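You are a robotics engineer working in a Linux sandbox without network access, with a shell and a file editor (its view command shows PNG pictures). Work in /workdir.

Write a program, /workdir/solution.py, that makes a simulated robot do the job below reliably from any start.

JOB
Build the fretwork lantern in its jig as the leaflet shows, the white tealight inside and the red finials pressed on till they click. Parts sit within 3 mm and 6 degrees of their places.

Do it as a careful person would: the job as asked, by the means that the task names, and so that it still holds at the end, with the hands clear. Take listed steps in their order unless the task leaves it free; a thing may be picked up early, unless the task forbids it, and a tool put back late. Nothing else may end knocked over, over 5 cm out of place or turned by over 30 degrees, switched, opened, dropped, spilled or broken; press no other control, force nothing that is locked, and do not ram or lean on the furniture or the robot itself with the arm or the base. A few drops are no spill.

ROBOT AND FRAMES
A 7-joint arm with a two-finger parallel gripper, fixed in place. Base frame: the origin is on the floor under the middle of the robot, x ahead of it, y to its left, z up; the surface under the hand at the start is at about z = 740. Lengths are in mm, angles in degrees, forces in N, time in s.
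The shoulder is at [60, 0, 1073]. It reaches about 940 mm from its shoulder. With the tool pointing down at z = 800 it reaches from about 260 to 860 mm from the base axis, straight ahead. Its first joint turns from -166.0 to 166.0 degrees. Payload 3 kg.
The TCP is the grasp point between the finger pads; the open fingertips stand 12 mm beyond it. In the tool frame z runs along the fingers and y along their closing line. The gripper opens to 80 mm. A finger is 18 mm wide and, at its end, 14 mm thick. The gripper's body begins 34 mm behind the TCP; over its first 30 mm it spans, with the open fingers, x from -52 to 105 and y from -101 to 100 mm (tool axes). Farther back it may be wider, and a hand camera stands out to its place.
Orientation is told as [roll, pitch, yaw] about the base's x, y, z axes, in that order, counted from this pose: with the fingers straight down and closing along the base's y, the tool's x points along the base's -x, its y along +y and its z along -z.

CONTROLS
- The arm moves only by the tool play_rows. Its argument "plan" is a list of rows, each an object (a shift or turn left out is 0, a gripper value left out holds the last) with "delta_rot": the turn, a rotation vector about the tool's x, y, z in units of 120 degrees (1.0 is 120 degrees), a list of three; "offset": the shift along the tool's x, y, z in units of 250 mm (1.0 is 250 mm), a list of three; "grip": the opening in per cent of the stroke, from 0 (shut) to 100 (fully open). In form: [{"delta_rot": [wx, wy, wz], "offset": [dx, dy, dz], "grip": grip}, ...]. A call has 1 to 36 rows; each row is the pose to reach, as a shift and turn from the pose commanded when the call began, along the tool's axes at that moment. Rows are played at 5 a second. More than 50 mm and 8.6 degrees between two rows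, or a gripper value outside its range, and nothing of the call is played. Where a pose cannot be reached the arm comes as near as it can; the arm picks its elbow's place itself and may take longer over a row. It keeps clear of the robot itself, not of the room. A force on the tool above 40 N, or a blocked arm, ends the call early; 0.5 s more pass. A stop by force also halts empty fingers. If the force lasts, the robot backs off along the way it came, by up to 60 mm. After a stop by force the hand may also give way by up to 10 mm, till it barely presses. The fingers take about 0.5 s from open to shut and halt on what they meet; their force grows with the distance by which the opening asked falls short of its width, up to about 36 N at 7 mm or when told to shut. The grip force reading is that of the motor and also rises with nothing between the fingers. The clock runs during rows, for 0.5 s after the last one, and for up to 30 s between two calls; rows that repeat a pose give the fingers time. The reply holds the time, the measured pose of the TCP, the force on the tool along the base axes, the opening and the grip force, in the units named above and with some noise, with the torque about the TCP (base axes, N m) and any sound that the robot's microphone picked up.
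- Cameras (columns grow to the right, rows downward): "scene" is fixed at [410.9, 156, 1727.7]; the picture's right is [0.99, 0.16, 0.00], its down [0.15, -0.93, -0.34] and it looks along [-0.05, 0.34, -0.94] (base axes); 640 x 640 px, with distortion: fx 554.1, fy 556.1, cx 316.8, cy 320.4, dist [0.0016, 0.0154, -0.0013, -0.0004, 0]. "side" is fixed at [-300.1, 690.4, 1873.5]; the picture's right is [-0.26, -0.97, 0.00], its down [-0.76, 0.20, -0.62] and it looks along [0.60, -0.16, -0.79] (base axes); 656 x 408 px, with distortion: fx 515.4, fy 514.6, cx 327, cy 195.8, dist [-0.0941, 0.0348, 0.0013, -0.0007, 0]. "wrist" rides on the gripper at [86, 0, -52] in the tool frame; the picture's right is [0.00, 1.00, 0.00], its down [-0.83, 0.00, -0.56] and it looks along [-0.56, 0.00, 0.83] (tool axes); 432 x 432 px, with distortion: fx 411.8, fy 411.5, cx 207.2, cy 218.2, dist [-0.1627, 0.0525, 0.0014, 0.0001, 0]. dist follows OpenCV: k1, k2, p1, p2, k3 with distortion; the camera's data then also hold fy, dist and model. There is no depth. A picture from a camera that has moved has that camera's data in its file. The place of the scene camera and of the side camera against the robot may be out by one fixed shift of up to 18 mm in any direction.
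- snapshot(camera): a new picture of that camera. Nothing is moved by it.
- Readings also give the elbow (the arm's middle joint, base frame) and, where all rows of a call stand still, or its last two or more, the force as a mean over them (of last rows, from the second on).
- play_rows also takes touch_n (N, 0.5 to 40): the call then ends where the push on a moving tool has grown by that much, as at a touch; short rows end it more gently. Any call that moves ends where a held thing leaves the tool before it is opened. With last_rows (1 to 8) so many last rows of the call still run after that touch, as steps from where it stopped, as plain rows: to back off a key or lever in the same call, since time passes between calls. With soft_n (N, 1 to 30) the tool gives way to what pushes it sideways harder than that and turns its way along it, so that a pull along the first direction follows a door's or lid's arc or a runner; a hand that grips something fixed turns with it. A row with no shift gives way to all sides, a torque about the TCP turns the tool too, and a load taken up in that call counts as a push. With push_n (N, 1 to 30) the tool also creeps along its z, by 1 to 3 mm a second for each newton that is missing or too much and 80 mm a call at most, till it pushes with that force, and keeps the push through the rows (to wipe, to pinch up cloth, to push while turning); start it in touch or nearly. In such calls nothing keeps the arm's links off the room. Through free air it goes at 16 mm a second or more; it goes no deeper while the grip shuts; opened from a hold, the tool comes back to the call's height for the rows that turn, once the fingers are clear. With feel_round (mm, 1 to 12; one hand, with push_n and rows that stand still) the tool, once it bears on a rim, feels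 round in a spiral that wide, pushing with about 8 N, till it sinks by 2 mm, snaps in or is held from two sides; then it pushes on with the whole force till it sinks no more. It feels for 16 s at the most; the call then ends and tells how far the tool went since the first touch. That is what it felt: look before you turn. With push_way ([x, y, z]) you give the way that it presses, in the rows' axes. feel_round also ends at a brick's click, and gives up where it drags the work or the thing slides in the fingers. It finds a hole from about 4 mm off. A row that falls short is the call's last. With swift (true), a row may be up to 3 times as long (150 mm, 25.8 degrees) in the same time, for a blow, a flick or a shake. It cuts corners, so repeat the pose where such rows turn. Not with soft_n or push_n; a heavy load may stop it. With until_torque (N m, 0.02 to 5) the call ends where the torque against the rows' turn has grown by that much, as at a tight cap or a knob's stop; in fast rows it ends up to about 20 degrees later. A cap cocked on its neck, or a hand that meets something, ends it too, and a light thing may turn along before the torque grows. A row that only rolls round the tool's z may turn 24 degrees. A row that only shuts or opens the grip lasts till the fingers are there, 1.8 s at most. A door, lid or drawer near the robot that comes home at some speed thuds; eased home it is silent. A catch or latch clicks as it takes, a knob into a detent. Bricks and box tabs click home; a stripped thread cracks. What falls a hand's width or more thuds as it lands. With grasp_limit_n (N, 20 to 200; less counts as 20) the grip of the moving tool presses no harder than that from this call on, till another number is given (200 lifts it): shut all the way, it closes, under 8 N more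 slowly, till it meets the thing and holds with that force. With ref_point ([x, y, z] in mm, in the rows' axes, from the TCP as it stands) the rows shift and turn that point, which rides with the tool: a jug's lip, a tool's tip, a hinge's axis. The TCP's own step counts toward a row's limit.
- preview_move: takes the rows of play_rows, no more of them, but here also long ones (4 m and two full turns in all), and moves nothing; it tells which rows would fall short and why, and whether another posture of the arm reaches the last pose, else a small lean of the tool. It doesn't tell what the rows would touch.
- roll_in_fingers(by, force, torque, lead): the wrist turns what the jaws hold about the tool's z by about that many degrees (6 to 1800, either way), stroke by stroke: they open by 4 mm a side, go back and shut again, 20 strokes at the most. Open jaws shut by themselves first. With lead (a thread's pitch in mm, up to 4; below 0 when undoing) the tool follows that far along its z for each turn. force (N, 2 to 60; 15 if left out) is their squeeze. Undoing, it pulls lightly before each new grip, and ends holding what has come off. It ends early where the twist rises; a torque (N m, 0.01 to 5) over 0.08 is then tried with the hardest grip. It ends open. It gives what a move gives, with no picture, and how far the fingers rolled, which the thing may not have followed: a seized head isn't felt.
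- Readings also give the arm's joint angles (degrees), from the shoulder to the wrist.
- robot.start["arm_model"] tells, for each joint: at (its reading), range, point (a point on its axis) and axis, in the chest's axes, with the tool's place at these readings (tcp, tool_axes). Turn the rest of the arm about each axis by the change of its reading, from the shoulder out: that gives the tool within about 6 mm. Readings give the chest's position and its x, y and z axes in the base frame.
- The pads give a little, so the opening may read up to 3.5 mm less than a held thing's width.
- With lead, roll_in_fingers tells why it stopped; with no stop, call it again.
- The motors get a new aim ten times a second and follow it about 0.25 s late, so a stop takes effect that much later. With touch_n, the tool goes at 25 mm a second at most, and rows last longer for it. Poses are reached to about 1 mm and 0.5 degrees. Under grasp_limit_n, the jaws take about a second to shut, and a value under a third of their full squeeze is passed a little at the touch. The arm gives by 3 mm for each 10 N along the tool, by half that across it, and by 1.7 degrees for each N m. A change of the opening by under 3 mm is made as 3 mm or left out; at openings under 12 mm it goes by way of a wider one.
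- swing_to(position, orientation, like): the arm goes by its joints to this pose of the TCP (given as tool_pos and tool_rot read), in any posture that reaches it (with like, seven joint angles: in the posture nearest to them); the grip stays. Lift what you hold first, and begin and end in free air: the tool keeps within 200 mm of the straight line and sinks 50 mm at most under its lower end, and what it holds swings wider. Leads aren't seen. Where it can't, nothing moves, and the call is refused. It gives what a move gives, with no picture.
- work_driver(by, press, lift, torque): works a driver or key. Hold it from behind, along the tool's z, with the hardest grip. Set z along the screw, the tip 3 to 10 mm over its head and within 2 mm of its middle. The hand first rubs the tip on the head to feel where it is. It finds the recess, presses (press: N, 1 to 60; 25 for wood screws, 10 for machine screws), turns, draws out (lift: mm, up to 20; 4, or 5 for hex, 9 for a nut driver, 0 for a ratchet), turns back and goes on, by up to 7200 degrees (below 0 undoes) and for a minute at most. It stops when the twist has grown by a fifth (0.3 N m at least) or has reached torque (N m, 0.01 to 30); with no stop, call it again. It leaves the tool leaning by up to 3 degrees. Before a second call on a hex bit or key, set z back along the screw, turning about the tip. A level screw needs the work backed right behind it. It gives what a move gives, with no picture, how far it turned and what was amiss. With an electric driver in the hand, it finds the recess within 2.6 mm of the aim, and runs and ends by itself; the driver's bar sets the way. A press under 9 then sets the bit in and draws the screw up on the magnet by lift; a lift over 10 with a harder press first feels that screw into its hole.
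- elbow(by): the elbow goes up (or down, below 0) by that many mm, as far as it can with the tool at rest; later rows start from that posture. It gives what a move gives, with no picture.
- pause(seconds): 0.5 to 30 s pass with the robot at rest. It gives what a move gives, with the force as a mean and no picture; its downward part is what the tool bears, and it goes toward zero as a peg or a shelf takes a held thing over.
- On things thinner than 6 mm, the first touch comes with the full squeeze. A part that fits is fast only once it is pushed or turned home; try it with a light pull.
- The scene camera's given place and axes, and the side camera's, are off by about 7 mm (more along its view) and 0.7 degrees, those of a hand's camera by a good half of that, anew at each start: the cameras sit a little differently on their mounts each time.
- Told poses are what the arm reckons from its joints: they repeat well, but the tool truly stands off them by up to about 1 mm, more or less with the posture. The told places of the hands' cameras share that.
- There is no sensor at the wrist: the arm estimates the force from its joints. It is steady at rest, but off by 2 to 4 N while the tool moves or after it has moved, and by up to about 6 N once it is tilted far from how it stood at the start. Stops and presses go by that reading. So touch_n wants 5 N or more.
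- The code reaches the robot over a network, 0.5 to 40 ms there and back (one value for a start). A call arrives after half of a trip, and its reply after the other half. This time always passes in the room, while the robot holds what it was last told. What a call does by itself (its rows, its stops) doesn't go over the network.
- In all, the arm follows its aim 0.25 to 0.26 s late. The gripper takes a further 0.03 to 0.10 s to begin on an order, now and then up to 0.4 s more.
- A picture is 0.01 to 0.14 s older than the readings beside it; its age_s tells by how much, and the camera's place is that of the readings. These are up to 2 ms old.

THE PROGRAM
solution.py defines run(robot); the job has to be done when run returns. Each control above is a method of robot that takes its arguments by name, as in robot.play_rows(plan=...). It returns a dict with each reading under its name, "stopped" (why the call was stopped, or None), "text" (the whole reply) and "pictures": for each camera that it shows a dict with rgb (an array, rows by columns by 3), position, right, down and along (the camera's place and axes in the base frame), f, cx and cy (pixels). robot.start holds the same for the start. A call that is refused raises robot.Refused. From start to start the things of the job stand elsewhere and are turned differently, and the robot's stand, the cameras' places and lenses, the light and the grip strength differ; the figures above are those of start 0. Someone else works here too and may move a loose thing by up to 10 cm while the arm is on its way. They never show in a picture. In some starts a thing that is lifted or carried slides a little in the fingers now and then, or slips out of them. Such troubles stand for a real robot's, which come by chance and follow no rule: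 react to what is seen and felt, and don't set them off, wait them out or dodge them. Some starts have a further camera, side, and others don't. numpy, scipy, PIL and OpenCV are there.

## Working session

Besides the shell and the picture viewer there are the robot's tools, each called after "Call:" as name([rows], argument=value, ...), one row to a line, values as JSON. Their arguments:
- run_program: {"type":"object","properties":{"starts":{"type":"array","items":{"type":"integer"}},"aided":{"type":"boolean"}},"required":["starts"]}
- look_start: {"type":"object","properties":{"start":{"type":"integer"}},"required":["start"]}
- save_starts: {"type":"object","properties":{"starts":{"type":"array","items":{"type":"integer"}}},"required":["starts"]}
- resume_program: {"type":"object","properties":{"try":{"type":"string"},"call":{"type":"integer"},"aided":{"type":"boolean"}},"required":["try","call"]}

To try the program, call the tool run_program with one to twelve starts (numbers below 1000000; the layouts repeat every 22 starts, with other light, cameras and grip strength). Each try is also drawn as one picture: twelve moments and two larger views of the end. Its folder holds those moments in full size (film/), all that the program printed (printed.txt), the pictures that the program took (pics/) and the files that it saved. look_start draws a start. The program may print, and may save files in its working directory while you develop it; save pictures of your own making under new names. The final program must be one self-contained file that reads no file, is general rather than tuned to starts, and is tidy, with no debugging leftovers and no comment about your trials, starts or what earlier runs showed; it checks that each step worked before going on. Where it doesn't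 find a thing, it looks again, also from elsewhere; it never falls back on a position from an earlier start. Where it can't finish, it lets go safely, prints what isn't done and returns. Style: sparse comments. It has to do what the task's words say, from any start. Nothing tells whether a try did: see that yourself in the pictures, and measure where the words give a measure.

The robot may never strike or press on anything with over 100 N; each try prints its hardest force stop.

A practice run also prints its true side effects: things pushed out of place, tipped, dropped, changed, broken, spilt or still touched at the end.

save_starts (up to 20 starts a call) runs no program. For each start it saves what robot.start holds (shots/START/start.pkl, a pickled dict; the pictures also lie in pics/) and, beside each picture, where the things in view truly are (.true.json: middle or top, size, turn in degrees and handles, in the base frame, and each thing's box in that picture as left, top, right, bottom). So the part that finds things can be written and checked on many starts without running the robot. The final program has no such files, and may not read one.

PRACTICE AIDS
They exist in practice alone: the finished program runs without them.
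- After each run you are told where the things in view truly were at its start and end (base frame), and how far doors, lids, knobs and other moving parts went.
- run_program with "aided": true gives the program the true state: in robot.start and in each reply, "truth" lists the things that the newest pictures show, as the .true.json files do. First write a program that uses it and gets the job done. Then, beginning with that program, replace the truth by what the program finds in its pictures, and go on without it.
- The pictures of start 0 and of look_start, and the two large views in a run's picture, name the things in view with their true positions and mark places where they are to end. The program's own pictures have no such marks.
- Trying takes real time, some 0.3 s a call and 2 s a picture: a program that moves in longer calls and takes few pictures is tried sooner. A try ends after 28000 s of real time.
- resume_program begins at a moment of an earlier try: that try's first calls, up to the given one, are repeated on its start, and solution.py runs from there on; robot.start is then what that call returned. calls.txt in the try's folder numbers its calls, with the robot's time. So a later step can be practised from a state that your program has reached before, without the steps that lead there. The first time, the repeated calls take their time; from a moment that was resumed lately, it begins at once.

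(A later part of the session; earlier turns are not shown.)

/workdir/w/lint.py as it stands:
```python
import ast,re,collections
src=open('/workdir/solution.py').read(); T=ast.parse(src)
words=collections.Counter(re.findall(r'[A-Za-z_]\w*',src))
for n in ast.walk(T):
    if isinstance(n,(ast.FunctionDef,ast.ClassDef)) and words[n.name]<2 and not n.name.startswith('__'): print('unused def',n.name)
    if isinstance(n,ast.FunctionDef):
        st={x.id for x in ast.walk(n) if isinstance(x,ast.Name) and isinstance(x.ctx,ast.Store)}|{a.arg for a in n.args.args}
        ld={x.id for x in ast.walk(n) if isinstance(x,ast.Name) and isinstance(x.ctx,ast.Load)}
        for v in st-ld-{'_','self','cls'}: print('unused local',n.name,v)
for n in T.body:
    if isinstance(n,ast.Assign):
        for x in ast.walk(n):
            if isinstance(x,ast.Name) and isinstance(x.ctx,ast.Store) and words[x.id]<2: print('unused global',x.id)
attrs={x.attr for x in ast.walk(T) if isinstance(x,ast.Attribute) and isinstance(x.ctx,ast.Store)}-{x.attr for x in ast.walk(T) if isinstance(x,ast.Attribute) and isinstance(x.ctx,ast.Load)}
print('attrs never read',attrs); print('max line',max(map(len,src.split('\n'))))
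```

```bash
cd /workdir && cmp solution.py final_v7.py && echo same && python3 w/lint.py; wc -l solution.py; ls; ls tries 2>/dev/null | tail -15
```

```text
same
unused def run
unused local __radd__ zero
attrs never read set()
max line 151
1703 solution.py
dev
final_v1.py
final_v2.py
final_v3.py
final_v4.py
final_v5.py
final_v6.py
final_v7.py
mk
pics
runs
shots
solution.py
src
src_v1
src_v10
src_v2
src_v3
src_v4
src_v5
src_v6
src_v7
src_v8
src_v9
start0
w
```

```bash
cd /workdir && sed -n 1,620p solution.py
```

```text
"""Builds the fretwork lantern: tealight, posts, panels, roof, finials."""
import contextlib
import functools
import itertools

import cv2
import numpy as np
from scipy.optimize import least_squares
from scipy.spatial.transform import Rotation

X, Y, Z = np.eye(3)
TOOL_DOWN = np.diag([-1.0, 1.0, -1.0])


class Trouble(Exception):
    """A step that could not be done."""


class Mishap(Trouble):
    """Something went wrong that a fresh look may put right."""


def vec(*v):
    return np.array(v, float)


def unit(v):
    return v / np.linalg.norm(v, axis=-1, keepdims=True)


def turn(rotvec):
    return Rotation.from_rotvec(np.asarray(rotvec, float), degrees=True).as_matrix()


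def turn_of(R):
    return Rotation.from_matrix(R).as_rotvec(degrees=True)


def Rz(angle):
    return turn(Z * angle)


def tool(yaw, pitch=0.0, roll=0.0):
    return Rotation.from_euler("xyz", [roll, pitch, yaw], degrees=True).as_matrix() @ TOOL_DOWN


def heading(v):
    return float(np.degrees(np.arctan2(v[1], v[0])))


def wrap(angle, period=360.0):
    return (angle + period / 2) % period - period / 2


def best(scored):
    return max(scored, key=lambda item: item[0])


class Pose:
    def __init__(self, p=(0, 0, 0), R=np.eye(3)):
        self.p, self.R = np.array(p, float), np.array(R, float)

    def __matmul__(self, other):
        return Pose(self(other.p), self.R @ other.R)

    def __call__(self, points):
        return np.asarray(points, float) @ self.R.T + self.p

    def __add__(self, shift):
        return Pose(self.p + shift, self.R)

    def inv(self):
        return Pose(-self.R.T @ self.p, self.R.T)

    def nudged(self, d):
        """Shifted by d[:3] and turned by d[3:], both in its own axes."""
        return self @ Pose(d[:3], turn(d[3:6]))

    def toward(self, other, share):
        return Pose(self.p + (other.p - self.p) * share, self.R @ turn(turn_of(self.R.T @ other.R) * share))

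    def gap(self, other):
        return np.linalg.norm(other.p - self.p), np.linalg.norm(turn_of(self.R.T @ other.R))

    def at_height(self, z):
        return Pose([self.p[0], self.p[1], z], self.R)

    def turned(self, frame, angle):
        """Turned about the frame's z axis."""
        return frame @ Pose(R=Rz(angle)) @ frame.inv() @ self

    @property
    def yaw(self):
        return heading(self.R[:, 0])


class Chain:
    """Kinematics of the arm, for many postures at once."""

    def __init__(self, start):
        model = start["arm_model"]
        chest = Pose(start["chest position"], np.array(start["chest axes"]).T)
        self.zero = np.array(model["at"])
        self.low, self.high = np.array(model["range"]).T
        self.points = chest(model["point"])
        self.axes = unit(np.array(model["axis"]) @ chest.R.T)
        self.tcp = chest @ Pose(model["tcp"], np.array(model["tool_axes"]).T)
        self.cross = np.array([np.cross(a, np.eye(3)).T for a in self.axes])

    def forward(self, q):
        angle = np.radians(np.atleast_2d(q) - self.zero)
        R, t = np.tile(np.eye(3), (len(angle), 1, 1)), np.zeros((len(angle), 3))
        axes, points = [], []
        for a, axis, point, K in zip(angle.T, self.axes, self.points, self.cross):
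            axes.append(R @ axis)
            points.append(R @ point + t)
            R = R @ (np.eye(3) + np.sin(a)[:, None, None] * K + (1 - np.cos(a))[:, None, None] * (K @ K))
            t = points[-1] - R @ point
        return R @ self.tcp.p + t, R @ self.tcp.R, np.stack(axes, 1), np.stack(points, 1)

    def inverse(self, poses, seed=None):
        """Easy postures for the poses, and by how many degrees each stays off the joint limits."""
        p, R = np.array([a.p for a in poses]), np.array([a.R for a in poses])
        if seed is None:
            q = np.tile(vec(0, 15, 0, 115, 0, 50, 0), (len(p), 1))
            wrist = p - 207 * R[:, :, 2]
            q[:, 0] = np.degrees(np.arctan2(wrist[:, 1], wrist[:, 0] - self.points[0, 0]))
            middle = (self.low[6] + self.high[6]) / 2
            q[:, 6] = middle + wrap(q[:, 0] - np.degrees(np.arctan2(-R[:, 0, 1], R[:, 1, 1])) - middle)
        else:
            q = np.broadcast_to(seed, (len(p), 7)).copy()
        for step in range(40):
            p_now, R_now, axes, points = self.forward(q)
            miss = np.c_[(p - p_now) / 300, Rotation.from_matrix(R @ R_now.transpose(0, 2, 1)).as_rotvec()]
            J = np.concatenate([np.cross(axes, p_now[:, None] - points) / 300, axes], 2).transpose(0, 2, 1)
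            wish = np.clip(self.low + 25 - q, 0, None) - np.clip(q - self.high + 25, 0, None)
            wish = np.radians(wish - np.clip(q * vec(0, 0, 0.3, 0, 0.06, 0, 0), -4, 4)) * (step < 32)
            gain = np.linalg.solve(J @ J.transpose(0, 2, 1) + 1e-3 * np.eye(6), miss[..., None] - J @ wish[..., None])
            dq = np.degrees(wish + (J.transpose(0, 2, 1) @ gain)[..., 0])
            q = np.clip(q + dq / np.maximum(1, np.abs(dq).max(1, keepdims=True) / 20), self.low, self.high)
        spare = np.minimum(q - self.low - vec(0, 0, 0, 24, 0, 0, 0), self.high - q).min(1)
        return q, np.where(np.abs(miss).max(1) < 2e-3, spare, -1.0)


# ---------------------------------------------------------------- pictures

class View:
    """A picture with its lens and the camera's pose."""

    def __init__(self, picture, pose=None):
        self.rgb = np.asarray(picture["rgb"])
        self.smooth = cv2.GaussianBlur(self.rgb.astype(np.float32), (0, 0), 0.6)
        axes = np.array([picture["right"], picture["down"], picture["along"]]).T
        self.pose = pose or Pose(picture["position"], Rotation.from_matrix(axes).as_matrix())
        self.focal = vec(picture["f"], picture.get("fy", picture["f"]))
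        self.centre = vec(picture["cx"], picture["cy"])
        self.dist = np.array(picture.get("dist", np.zeros(5)), float)
        self.hidden = np.zeros(self.rgb.shape[:2], np.uint8)
        self.hand, self.evidence = None, {}
        self.depth = np.full(self.hidden.shape, np.inf)

    def project(self, points, pose=None):
        pose = pose or self.pose
        c = (np.asarray(points, float) - pose.p) @ pose.R
        depth = np.maximum(c[..., 2], 1e-3)
        x, y = np.clip(c[..., 0] / depth, -1.2, 1.2), np.clip(c[..., 1] / depth, -1.2, 1.2)
        k1, k2, p1, p2, k3 = self.dist
        r = x * x + y * y
        g = 1 + r * (k1 + r * (k2 + r * k3))
        bent = [x * g + 2 * p1 * x * y + p2 * (r + 2 * x * x), y * g + p1 * (r + 2 * y * y) + 2 * p2 * x * y]
        return np.stack(bent, -1) * self.focal + self.centre

    def rays(self, pixels):
        flat = (np.asarray(pixels, float).reshape(-1, 1, 2) - self.centre) / self.focal
        flat = cv2.undistortPoints(flat, np.eye(3), self.dist)[:, 0]
        return np.c_[flat, np.ones(len(flat))] @ self.pose.R.T

    def on_level(self, pixels, z):
        rays = self.rays(pixels)
        return self.pose.p + rays * ((z - self.pose.p[2]) / rays[:, 2])[:, None]

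    def sample(self, pixels, image=None):
        uv = np.asarray(pixels, np.float32)
        image = self.smooth if image is None else image
        flat = uv.reshape(-1, uv.shape[-2], 2)
        out = cv2.remap(image, flat[..., 0], flat[..., 1], cv2.INTER_LINEAR, borderMode=cv2.BORDER_REPLICATE)
        return out.reshape(uv.shape[:-1] + image.shape[2:])

    def nearest(self, pixels, image):
        at = np.clip(np.rint(pixels), 0, np.array(image.shape[1::-1]) - 1).astype(int)
        return image[at[..., 1], at[..., 0]]

    def sees(self, pixels, border=3):
        inside = ((pixels >= border) & (pixels < np.array(self.rgb.shape[1::-1]) - border)).all(-1)
        return inside & (self.nearest(pixels, self.hidden) == 0)

    def block(self, boxes):
        """Notes for each pixel how far ahead the nearest of the boxes is."""
        rays = self.rays(np.indices(self.depth.shape)[::-1].reshape(2, -1).T)
        ways, depth = unit(rays), self.depth.reshape(-1)
        for box in boxes:
            toward, size = box.pose.p - self.pose.p, box.half @ box.half
            near = np.flatnonzero((ways @ toward) ** 2 > toward @ toward - size)
            ends = (np.outer((-1, 1), box.half) + toward @ box.pose.R)[..., None] / (rays[near] @ box.pose.R).T
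            enter, leave = ends.min(0).max(0), ends.max(0).min(0)
            depth[near] = np.minimum(depth[near], np.where((enter > 0) & (enter < leave), enter, np.inf))

    def unblocked(self, points, pixels):
        return (points - self.pose.p) @ self.pose.R[:, 2] < self.nearest(pixels, self.depth) + 5

    def cover(self, points, mask=None, grow=2):
        """Marks the convex hull of the points in the mask, by default as hidden."""
        mask = self.hidden if mask is None else mask
        hull = cv2.convexHull(np.rint(self.project(points)).astype(np.int32))
        cv2.fillConvexPoly(mask, hull, 1)
        if grow:
            cv2.polylines(mask, [hull], True, 1, 2 * grow + 1)
        return mask


class Edges:
    """Points on a thing's outline: place, direction, way out, and the change of colour on the way out."""

    def __init__(self, at, along, out, change):
        self.at = np.array(at, float).reshape(-1, 3)
        self.along, self.out, self.change = (
            np.broadcast_to(np.asarray(a, float), self.at.shape) for a in (along, out, change))

    def __len__(self):
        return len(self.at)

    def __add__(self, other):
        return Edges(*(np.vstack(pair) for pair in zip(self.parts(), other.parts())))

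    def __radd__(self, zero):
        return self

    def __getitem__(self, pick):
        return Edges(*(a[pick] for a in self.parts()))

    def parts(self):
        return self.at, self.along, self.out, self.change

    def placed(self, pose):
        return Edges(pose(self.at), self.along @ pose.R.T, self.out @ pose.R.T, self.change)

    def facing(self, eye):
        """The sine by which each edge's outer side looks at the eye."""
        return (unit(eye - self.at) * self.out).sum(1)


def line(a, b, out, change, step=2.5):
    a, b = np.asarray(a, float), np.asarray(b, float)
    return Edges(np.linspace(a, b, max(2, int(np.linalg.norm(b - a) / step) + 1)), unit(b - a), out, change)


def circle(centre, radius, change, count=24):
    a = np.linspace(0, 2 * np.pi, count, endpoint=False)
    out = np.c_[np.cos(a), np.sin(a), 0 * a]
    return Edges(np.asarray(centre, float) + radius * out, np.cross(Z, out), out, change)


def oblong(centre, half_x, half_y, change, step=2.5, trim=1.5):
    centre = np.asarray(centre, float)
    return sum(line(centre + s * a * u - (b - trim) * v, centre + s * a * u + (b - trim) * v, s * u, change, step)
               for a, u, b, v in ((half_x, X, half_y, Y), (half_y, Y, half_x, X)) for s in (1, -1))


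def corners(low, high):
    return np.array([[x, y, z] for x in (low[0], high[0]) for y in (low[1], high[1]) for z in (low[2], high[2])], float)


def normals(view, edges):
    uv = view.project(edges.at)
    t = view.project(edges.at + 0.2 * edges.along) - uv
    n = np.c_[-t[:, 1], t[:, 0]] / (np.linalg.norm(t, axis=1, keepdims=True) + 1e-9)
    side = ((view.project(edges.at + 0.2 * edges.out) - uv) * n).sum(1)
    return uv, n * np.where(side < 0, -1, 1)[:, None]


def contrast(step, change):
    """How strongly a colour step is of the expected kind; no expectation takes any step."""
    size = np.linalg.norm(change, axis=-1)
    return np.where(size > 0, (step * change).sum(-1) / (size + 1e-9), 0.6 * np.linalg.norm(step, axis=-1))


def trace(view, edges, reach):
    """Looks across each edge for the step in colour. Gives pixels, normals, found and in view."""
    uv, n = normals(view, edges)
    s = np.arange(-reach - 1.5, reach + 1.6, 0.25)
    profile = view.sample(uv[:, None] + n[:, None] * s[:, None])
    step, s = contrast(profile[:, 4:] - profile[:, :-4], edges.change[:, None]), s[2:-2]
    best = (step * (1 - 0.4 * (s / (reach + 1)) ** 2)).argmax(1)
    peak = step[np.arange(len(best)), best]
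    weight = np.clip(step - 0.6 * peak[:, None], 0, None) * (np.abs(s - s[best][:, None]) < 1.6)
    offset = (weight * s).sum(1) / (weight.sum(1) + 1e-9)
    found = uv + n * offset[:, None]
    seen = view.sees(uv) & view.unblocked(edges.at, uv)
    return found, n, seen & view.sees(found) & (peak > 2.5) & (np.abs(offset) < reach), seen


def response(view, edges, shifts, gap=2.0):
    """For each shift of the edges, how well the picture bears them out (to 1)."""
    uv, n = view.project(edges.at + shifts[:, None]), gap * normals(view, edges)[1]
    step = contrast(view.sample(uv + n) - view.sample(uv - n), edges.change)
    return (np.clip(step / 20, -0.5, 1) * view.sees(uv)).mean(1)


def grid(frame, reach, step):
    """Shifts in the frame's plane."""
    span = step * np.arange(-np.ceil(reach / step), np.ceil(reach / step) + 1)
    return (span[:, None, None] * frame.R[:, 0] + span[:, None] * frame.R[:, 1]).reshape(-1, 3)


def fit(sights, place, spread, reaches=(5, 3, 2, 1.5), start=None):
    """Fits the pose place(x) to (view, edges) pairs; spread is how far each of x is expected to go.

    Gives x and the share of the edges in view that agree with it.
    """
    spread = np.asarray(spread, float)
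    x = np.zeros(len(spread)) if start is None else np.array(start, float)
    for reach in reaches:
        traced = [(view, edges.at, *trace(view, edges.placed(place(x)), reach)) for view, edges in sights]

        def misses(x):
            pose = place(x)
            return np.concatenate([((view.project(pose(at[ok])) - found[ok]) * n[ok]).sum(1)
                                   for view, at, found, n, ok, _ in traced])

        soft = max(0.4, reach / 5)
        x = least_squares(lambda x: np.r_[soften(misses(x), soft), x / spread], x, method="lm", max_nfev=200).x
    in_view = sum(seen.sum() for *_, seen in traced)
    return x, (np.abs(misses(x)) < 1.0).sum() / max(in_view, 8)


def soften(miss, scale):
    """Residuals whose squares add up to a Cauchy loss."""
    return np.sign(miss) * scale * np.sqrt(np.log1p((miss / scale) ** 2))


def lathe(*profile):
    """Points round the z axis for (radius, height) pairs."""
    return np.vstack([circle([0, 0, z], r, 0, 48).at for r, z in profile])


def silhouette(pieces, eye, change, step=2.0):
    """The outline of convex pieces, each given by its points, as seen from the eye."""
    ahead = unit(np.vstack(pieces).mean(0) - eye)
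    across = np.linalg.svd(ahead[None])[2][1:]

    def flat(points):
        return (500 * ((points - eye) @ across.T) / ((points - eye) @ ahead)[:, None]).astype(np.float32)

    rims = [piece[cv2.convexHull(flat(piece), returnPoints=False)[:, 0]] for piece in pieces]
    outline = []
    for rim in rims:
        sides = np.roll(rim, -1, 0) - rim
        ends = np.cumsum(np.linalg.norm(np.cross(sides, ahead), axis=1))
        marks = np.arange(step / 2, ends[-1], step)
        i = np.searchsorted(ends, marks)
        at = rim[i] + sides[i] * (1 - (ends[i] - marks) / np.diff(ends, prepend=0)[i])[:, None]
        out = unit(np.cross(sides[i], at - eye))
        out *= np.sign(((at - rim.mean(0)) * out).sum(1))[:, None]
        free = np.ones(len(at), bool)
        for other in (flat(other) for other in rims if other is not rim):
            free &= [cv2.pointPolygonTest(other, uv.tolist(), True) < -0.5 for uv in flat(at)]
        outline.append(Edges(at, np.cross(out, unit(at - eye)), out, change)[free])
    return sum(outline)


def refine(views, shape, pose, frame, spread, reaches=(5, 3, 2, 1.5)):
    """Fits a shape's pose; spread is its expected shift and turn in the frame. Gives the share that agrees, and the pose."""
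    def place(x):
        return frame.nudged(x) @ frame.inv() @ pose

    x = np.zeros(6)
    for stage in (reaches[:2], reaches[2:]):
        x, share = fit([(view, shape.edges(view, place(x))) for view in views], place, spread, stage, x)
    return share, place(x)


def locate(view, shape, guesses, frame, reach, spread):
    """Searches the frame's plane round each guess, and refines the best."""
    pixel = np.linalg.norm(frame.p - view.pose.p) / view.focal[0]
    gap = np.clip(reach / pixel / 10, 1.5, 4)
    shifts, found = grid(frame, reach, gap * pixel), []
    for guess in guesses:
        score = response(view, shape.edges(view, guess).placed(guess), shifts, gap)
        score -= 0.05 * np.linalg.norm(shifts, axis=1) / reach
        found.append((score.max(), guess, shifts[score.argmax()]))
    found.sort(key=lambda item: -item[0])
    return best(refine([view], shape, guess + shift, frame + shift, spread) for _, guess, shift in found[:3])


# ---------------------------------------------------------------- the arm

FINGER_END, GENTLE, FIRM = 9.5, 20, 200
TILT = np.radians(34.25)
MOUNT = Pose([86.4, 0, -52], [[0, -np.cos(TILT), -np.sin(TILT)], [1, 0, 0], [0, -np.sin(TILT), np.cos(TILT)]])


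class Arm:
    """Moves and looks in true coordinates, given the joints' zero errors and the camera's true mount."""

    def __init__(self, robot):
        self.robot, self.chain = robot, Chain(robot.start)
        self.mount, self.joint_error = MOUNT, np.zeros(7)
        self.read(robot.start)
        self.aim = self.pose

    def read(self, reply):
        self.reply, self.stopped = reply, reply.get("stopped")
        roll, pitch, yaw = reply["tool_rot"]
        self.told = Pose(reply["tool_pos"], tool(yaw, pitch, roll))
        self.q, self.width = np.array(reply["joint angles"], float), float(reply["width"])
        self.joints = [a[0] for a in self.chain.forward(self.q)[2:]]
        self.pose = self.corrected(self.told, self.joints, self.joint_error)

    @staticmethod
    def corrected(told, joints, error):
        axes, points = joints
        return Pose(told.p + np.radians(error) @ np.cross(axes, told.p - points), turn(error @ axes) @ told.R)

    def play(self, poses, grip=None, **options):
        back = self.aim.inv()
        rows = [{"offset": (d.p / 250).tolist(), "delta_rot": (turn_of(d.R) / 120).tolist()}
                for d in (back @ pose for pose in poses)]
        if grip is not None:
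            for row in rows:
                row["grip"] = float(np.clip(grip / 0.8, 0, 100))
        self.read(self.robot.play_rows(plan=rows, **options))
        self.aim = self.pose if self.stopped else poses[-1]
        return not self.stopped

    def move(self, *path, step=40.0, rest=0, **options):
        """Straight lines through the poses, step mm a row. False if something stopped it."""
        poses, last = [], self.aim
        for goal in path:
            far, round_by = last.gap(goal)
            count = max(1, int(np.ceil(max(far / step, round_by / 8))))
            poses += [last.toward(goal, (i + 1) / count) for i in range(count)]
            last = goal
        poses += [last] * rest
        return all(self.play(poses[i:i + 36], **options) for i in range(0, len(poses), 36))

    def settle(self, goal, point=(0, 0, 0), within=0.6):
        """Takes out what the servos leave over, for a point that rides with the tool."""
        for gain in (1.0, 0.6, 0.5, 0.4):
            miss = goal(point) - self.pose(point)
            if np.linalg.norm(miss * vec(1, 1, 0.4)) < within:
                break
            self.aim = goal + -gain * miss
            self.move(goal)
        self.aim = goal

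    def swing(self, posture):
        path = [Pose(p, R) for p, R in zip(*self.chain.forward(np.linspace(self.q, posture, 12))[:2])]
        angles = Rotation.from_matrix(path[-1].R @ TOOL_DOWN).as_euler("xyz", degrees=True)
        try:
            self.read(self.robot.swing_to(position=path[-1].p.tolist(), orientation=angles.tolist(), like=posture.tolist()))
        except self.robot.Refused:
            return self.move(*path, touch_n=15)
        self.aim = self.pose
        return not self.stopped

    def grip(self, opening, limit=FIRM):
        self.play([self.aim] * 2, opening, grasp_limit_n=limit)
        return self.width

    def look(self):
        picture = self.robot.snapshot(camera="wrist")["pictures"]["wrist"]
        view = View(picture)
        view.told = Pose(self.told.p, view.pose.R @ MOUNT.R.T)
        view.joints, view.width = self.joints, self.width
        view.hand = self.corrected(view.told, self.joints, self.joint_error)
        view.pose = view.hand @ self.mount
        for side in (1, -1):
            inner = side * (self.width / 2 - 1.5)
            view.cover(view.hand(corners([-10, inner, -12], [10, inner + side * 17, FINGER_END + 1])))
            view.cover(view.hand(corners([-11, inner + side * 8, -30], [11, inner + side * 30, -4])))
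        return view

    def overview(self):
        return View(self.robot.snapshot(camera="scene")["pictures"]["scene"])


# ---------------------------------------------------------------- the kit
# The site's frame lies on the table under the jig's middle, with y toward the racks.

TABLE, BASE_TOP, RECESS, POST_HEIGHT, PEG_TOP, ROOF_THICK, SPAN = 740.0, 22.0, 14.5, 100.0, 122.0, 10.0, 48.0
TENON, SLOT_DEPTH = 17.0, 20.0
RACK_PLACES, POST_ROW, PANEL_ROW = (-84, -28, 28, 84), 170.0, 290.0
CORNERS = ((-1, -1), (1, -1), (1, 1), (-1, 1))
ANY, LIGHTER, DARKER = (0, 0, 0), (1, 1, 1), (-1, -1, -1)
OFF_WOOD, ONTO_WOOD, OFF_RED, OFF_PINE = (-1, 0, 0.8), (0.7, 0, -1), (-1, 1.3, 0), (-1, -1, 0.3)


class Box:
    def __init__(self, low, high, pose=Pose()):
        low, high = np.asarray(low, float), np.asarray(high, float)
        self.pose, self.half = pose @ Pose((low + high) / 2), (high - low) / 2

    def placed(self, pose, grow=0.0):
        return Box(-self.half - grow, self.half + grow, pose @ self.pose)

    def corners(self, grow=0.0):
        return self.pose(corners(-self.half - grow, self.half + grow))


class Shape:
    """Convex pieces, the change of colour off their outline, marks on faces that look up, a point to press on,
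    and by colour some points that show it."""

    def __init__(self, name, pieces, change, marks=None, top=None, **dabs):
        self.name, self.pieces, self.change, self.marks, self.top, self.dabs = name, pieces, change, marks, top, dabs
        self.boxes = [Box(piece.min(0), piece.max(0)) for piece in pieces]
        self.middle = self.boxes[0].pose.p

    def edges(self, view, pose):
        eye = pose.inv()(view.pose.p)
        edges = silhouette(self.pieces, eye, self.change, max(1.0, np.linalg.norm(eye - self.middle) / 150))
        return edges + self.marks if self.marks and eye[2] > self.marks.at[:, 2].max() else edges


def square(half, bottom, top):
    return corners([-half, -half, bottom], [half, half, top])


def rings(count, *profile):
    return np.vstack([circle([0, 0, z], r, 0, count).at for r, z in profile])


def mirrored(*points):
    return np.array([(side * x, 0, z) for x, z in points for side in (1, -1)], float)


TEALIGHT = Shape("tealight", [lathe((19.1, 0), (19.1, 17))], ANY, circle([0, 0, 17], 19.1, DARKER, 48), white=rings(8, (16, 16), (8, 16)))
PEG = Shape("peg", [lathe((3.6, POST_HEIGHT), (3.6, PEG_TOP - 5), (1.7, PEG_TOP))], OFF_PINE)
POST = Shape("post", [square(10, 0, POST_HEIGHT), np.vstack([square(6, -15, 0), square(4.3, -17, -15)]), *PEG.pieces], ANY, top=PEG_TOP * Z,
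             dark=np.vstack([square(3, -14, -7), *(square(8, z, z + 19) for z in (2, 40, 79))]), pine=np.outer(range(104, 121, 2), Z))
PANEL = Shape("panel", [np.vstack([corners([-42.5, -2, 3], [42.5, 2, 99.5]), corners([-39.5, -2, 0], [39.5, 2, 3])])], OFF_PINE, top=99.5 * Z,
              pine=mirrored((12, 4), (38, 5), (39, 28), (39, 50), (39, 72), (39, 96), (12, 96), (24, 81), (28, 75)),
              dark=mirrored((4, 78), (23, 20), (8, 20)))
ROOF = Shape("roof", [np.vstack([square(65, 0, ROOF_THICK - 1.5), square(63.5, 0, ROOF_THICK)]), lathe((23.3, ROOF_THICK), (23.3, 28.5), (22, 30))],
             OFF_WOOD, sum(circle([i * SPAN, j * SPAN, 9.6], 4, (1, 0, 0), 16) for i, j in CORNERS), (-14, -14, 30),
             dark=np.vstack([square(62, 2, 8), rings(4, (62, 5), (21, 28)), rings(8, (45, 5))]))
FINIAL = Shape("finial", [lathe((9.7, 0), (9.8, 13), (8.3, 17.6), (3.4, 22)), lathe((3.4, 22), (2.6, 25))], OFF_RED, top=25 * Z,
               red=rings(6, (8.5, 1), (8.5, 13), (1.5, 23)))
KIT = {TEALIGHT: 1, POST: 4, PANEL: 4, ROOF: 1, FINIAL: 4}
LOOSE = (TEALIGHT, ROOF, FINIAL)

JIG = [Box([-45, -84, 0], [45, 84, 12]), Box([-84, -45, 0], [84, 45, 12]), Box([-65, -65, 0], [65, 65, BASE_TOP])]
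LANTERN = Box([-66, -66, 0], [66, 66, 157])
RACKS = [Box([-120, POST_ROW - 22, 0], [120, POST_ROW + 22, 22]), Box([-110, PANEL_ROW - 55, 0], [110, PANEL_ROW + 55, 24])]
RACK_ENDS = [(Pose([-110, PANEL_ROW, 0], Rz(180)), 55), (Pose([-120, POST_ROW, 0], Rz(180)), 22)]
LANE = Box([-225, -400, 0], [-185, 400, 200])
SCREWS = sum(circle([i * a, j * b, 12.05], 3.56, ONTO_WOOD, 16) for i, j in CORNERS for a, b in ((74.78, 32.88), (32.88, 74.78)))
BASE_MARKS = sum(oblong([i * SPAN, j * SPAN, BASE_TOP - 1], 6.3, 6.3, (1, 0, 0)) for i, j in CORNERS)
BASE_IN_JIG = Shape("base", [box.corners() for box in JIG], OFF_WOOD, SCREWS + BASE_MARKS)
POST_PLACES = [Pose([x, POST_ROW, BASE_TOP]) for x in RACK_PLACES]
PANEL_PLACES = [Pose([x, PANEL_ROW, 4], Rz(90)) for x in RACK_PLACES]
SITE = Shape("site", [box.corners() for box in JIG + RACKS] + [place(POST.pieces[0]) for place in POST_PLACES]
             + [place(PANEL.pieces[0]) for place in PANEL_PLACES], OFF_WOOD)
LEAN = Pose(R=turn(30 * Y))
LEAFLET = Shape("leaflet", [LEAN(corners([0, -212, 0], [1, 212, 305]))], DARKER)
LEAFLET_STAND = [Box([0, -212, 0], [4, 212, 306], LEAN), Box([0, -212, -5], [190, 212, 0]), Box([0, -130, 0], [165, 130, 306], LEAN)]
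LYING, ON_SHOULDER = Pose([-12.5, 0, 9.8], turn(90 * Y)), Pose([-12, 0, 13.1], turn(106.5 * Y))
AT_REST = {TEALIGHT: Pose(), POST: Pose([-50, 0, 10], turn(90 * Y)), PANEL: Pose([-50, 0, 42.5], turn(90 * Y)), ROOF: Pose(), FINIAL: LYING}
STEADY = {TEALIGHT: 120, ROOF: 25}
ON_TABLE = (30, 30, 0.01, 0.01, 0.01, 30)


def warmth(rgb):
    return np.log((rgb[..., 0] + 4) / (rgb[..., 2] + 4))


def colours(view):
    """Masks of what is wooden, dark wood, pine, red and white, told against the grey of the table."""
    rgb, clear = view.smooth, view.hidden == 0
    grey = clear & (np.abs(warmth(rgb)) < 0.4) & (rgb.sum(2) > 0.7 * np.percentile(rgb.sum(2)[clear], 70))
    rgb = rgb * (128 / np.median(rgb[grey], axis=0))
    ruddy, yellow = -np.diff(np.log(rgb + 4)).transpose(2, 0, 1)
    red = rgb @ vec(1, -2, 1) > 0.19 * rgb.sum(2) + 10
    pine = (yellow > np.maximum(0.3, 1.4 * ruddy)) & (ruddy < 0.42)
    white = (rgb.min(2) > 165) | ((rgb[..., 0] > 140) & (np.abs(warmth(rgb) - 0.16) < 0.09))
    masks = {"wood": (warmth(rgb) > 0.42) & ~red, "dark": (ruddy > 0.38) & ~pine & ~red, "pine": pine, "red": red, "white": white}
    return {colour: mask & clear for colour, mask in masks.items()}


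def find_site(view, near, reach, yaws):
    """Matches the plan of jig and racks to the wooden parts of the picture. Gives the pose and the match (to 1)."""
    step, size = 4.0, 95
    span = step * np.arange(-size - reach // step, size + reach // step + 1)
    uv = view.project(np.stack(np.broadcast_arrays(near[0] + span, near[1] + span[:, None], TABLE + 20), -1))
    seen = view.sees(uv).astype(np.float32)
    wood = (2 * view.sample(uv, colours(view)["wood"].astype(np.float32)) - 1) * seen
    found = (-1, None)
    for yaw in yaws:
        plan = np.zeros((2 * size + 1,) * 2, np.uint8)
        for box in JIG + RACKS:
            cv2.fillConvexPoly(plan, cv2.convexHull(np.rint((box.corners(-2) @ Rz(yaw).T)[:, :2] / step + size).astype(np.int32)), 1)
        plan = 2 * plan.astype(np.float32) - cv2.dilate(plan, cv2.getStructuringElement(cv2.MORPH_ELLIPSE, (15, 15)))
        score = cv2.matchTemplate(wood, plan, cv2.TM_CCORR)
        _, top, _, (i, j) = cv2.minMaxLoc(score)
        if top > found[0]:
            in_view = (np.abs(plan) * seen[j:j + len(plan), i:i + len(plan)]).sum()
            found = top, Pose([near[0] + span[i + size], near[1] + span[j + size], TABLE], Rz(yaw)), top / in_view
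    return found[1:]


# ---------------------------------------------------------------- keeping clear

BODY = [Box([-32, -103, -105], [32, 103, -60]), Box([-26, -102, -60], [26, 102, -34]), Box([-54, -45, -95], [-26, 45, -41]),
        Box([26, -18, -95], [110, 18, -40]), Box([-52, -98, -155], [52, 112, -105]), Box([-52, -52, -295], [52, 52, -155])]
FINGER = [Box([-half, 0, back], [half, thick, front])
          for half, thick, back, front in ((9, 14, -6, 12), (10, 17.5, -10, -6), (10, 21, -15, -10), (11, 26.5, -34, -15))]
FOREARM = [Box([-400, -62, -62], [-58, 135, 62])] + [Box([-58, -62, -28], [58, 135, 28], Pose(R=turn(angle * Y))) for angle in (0, 60, 120)]
FAR_ENOUGH, BATCH = 40.0, 600
```

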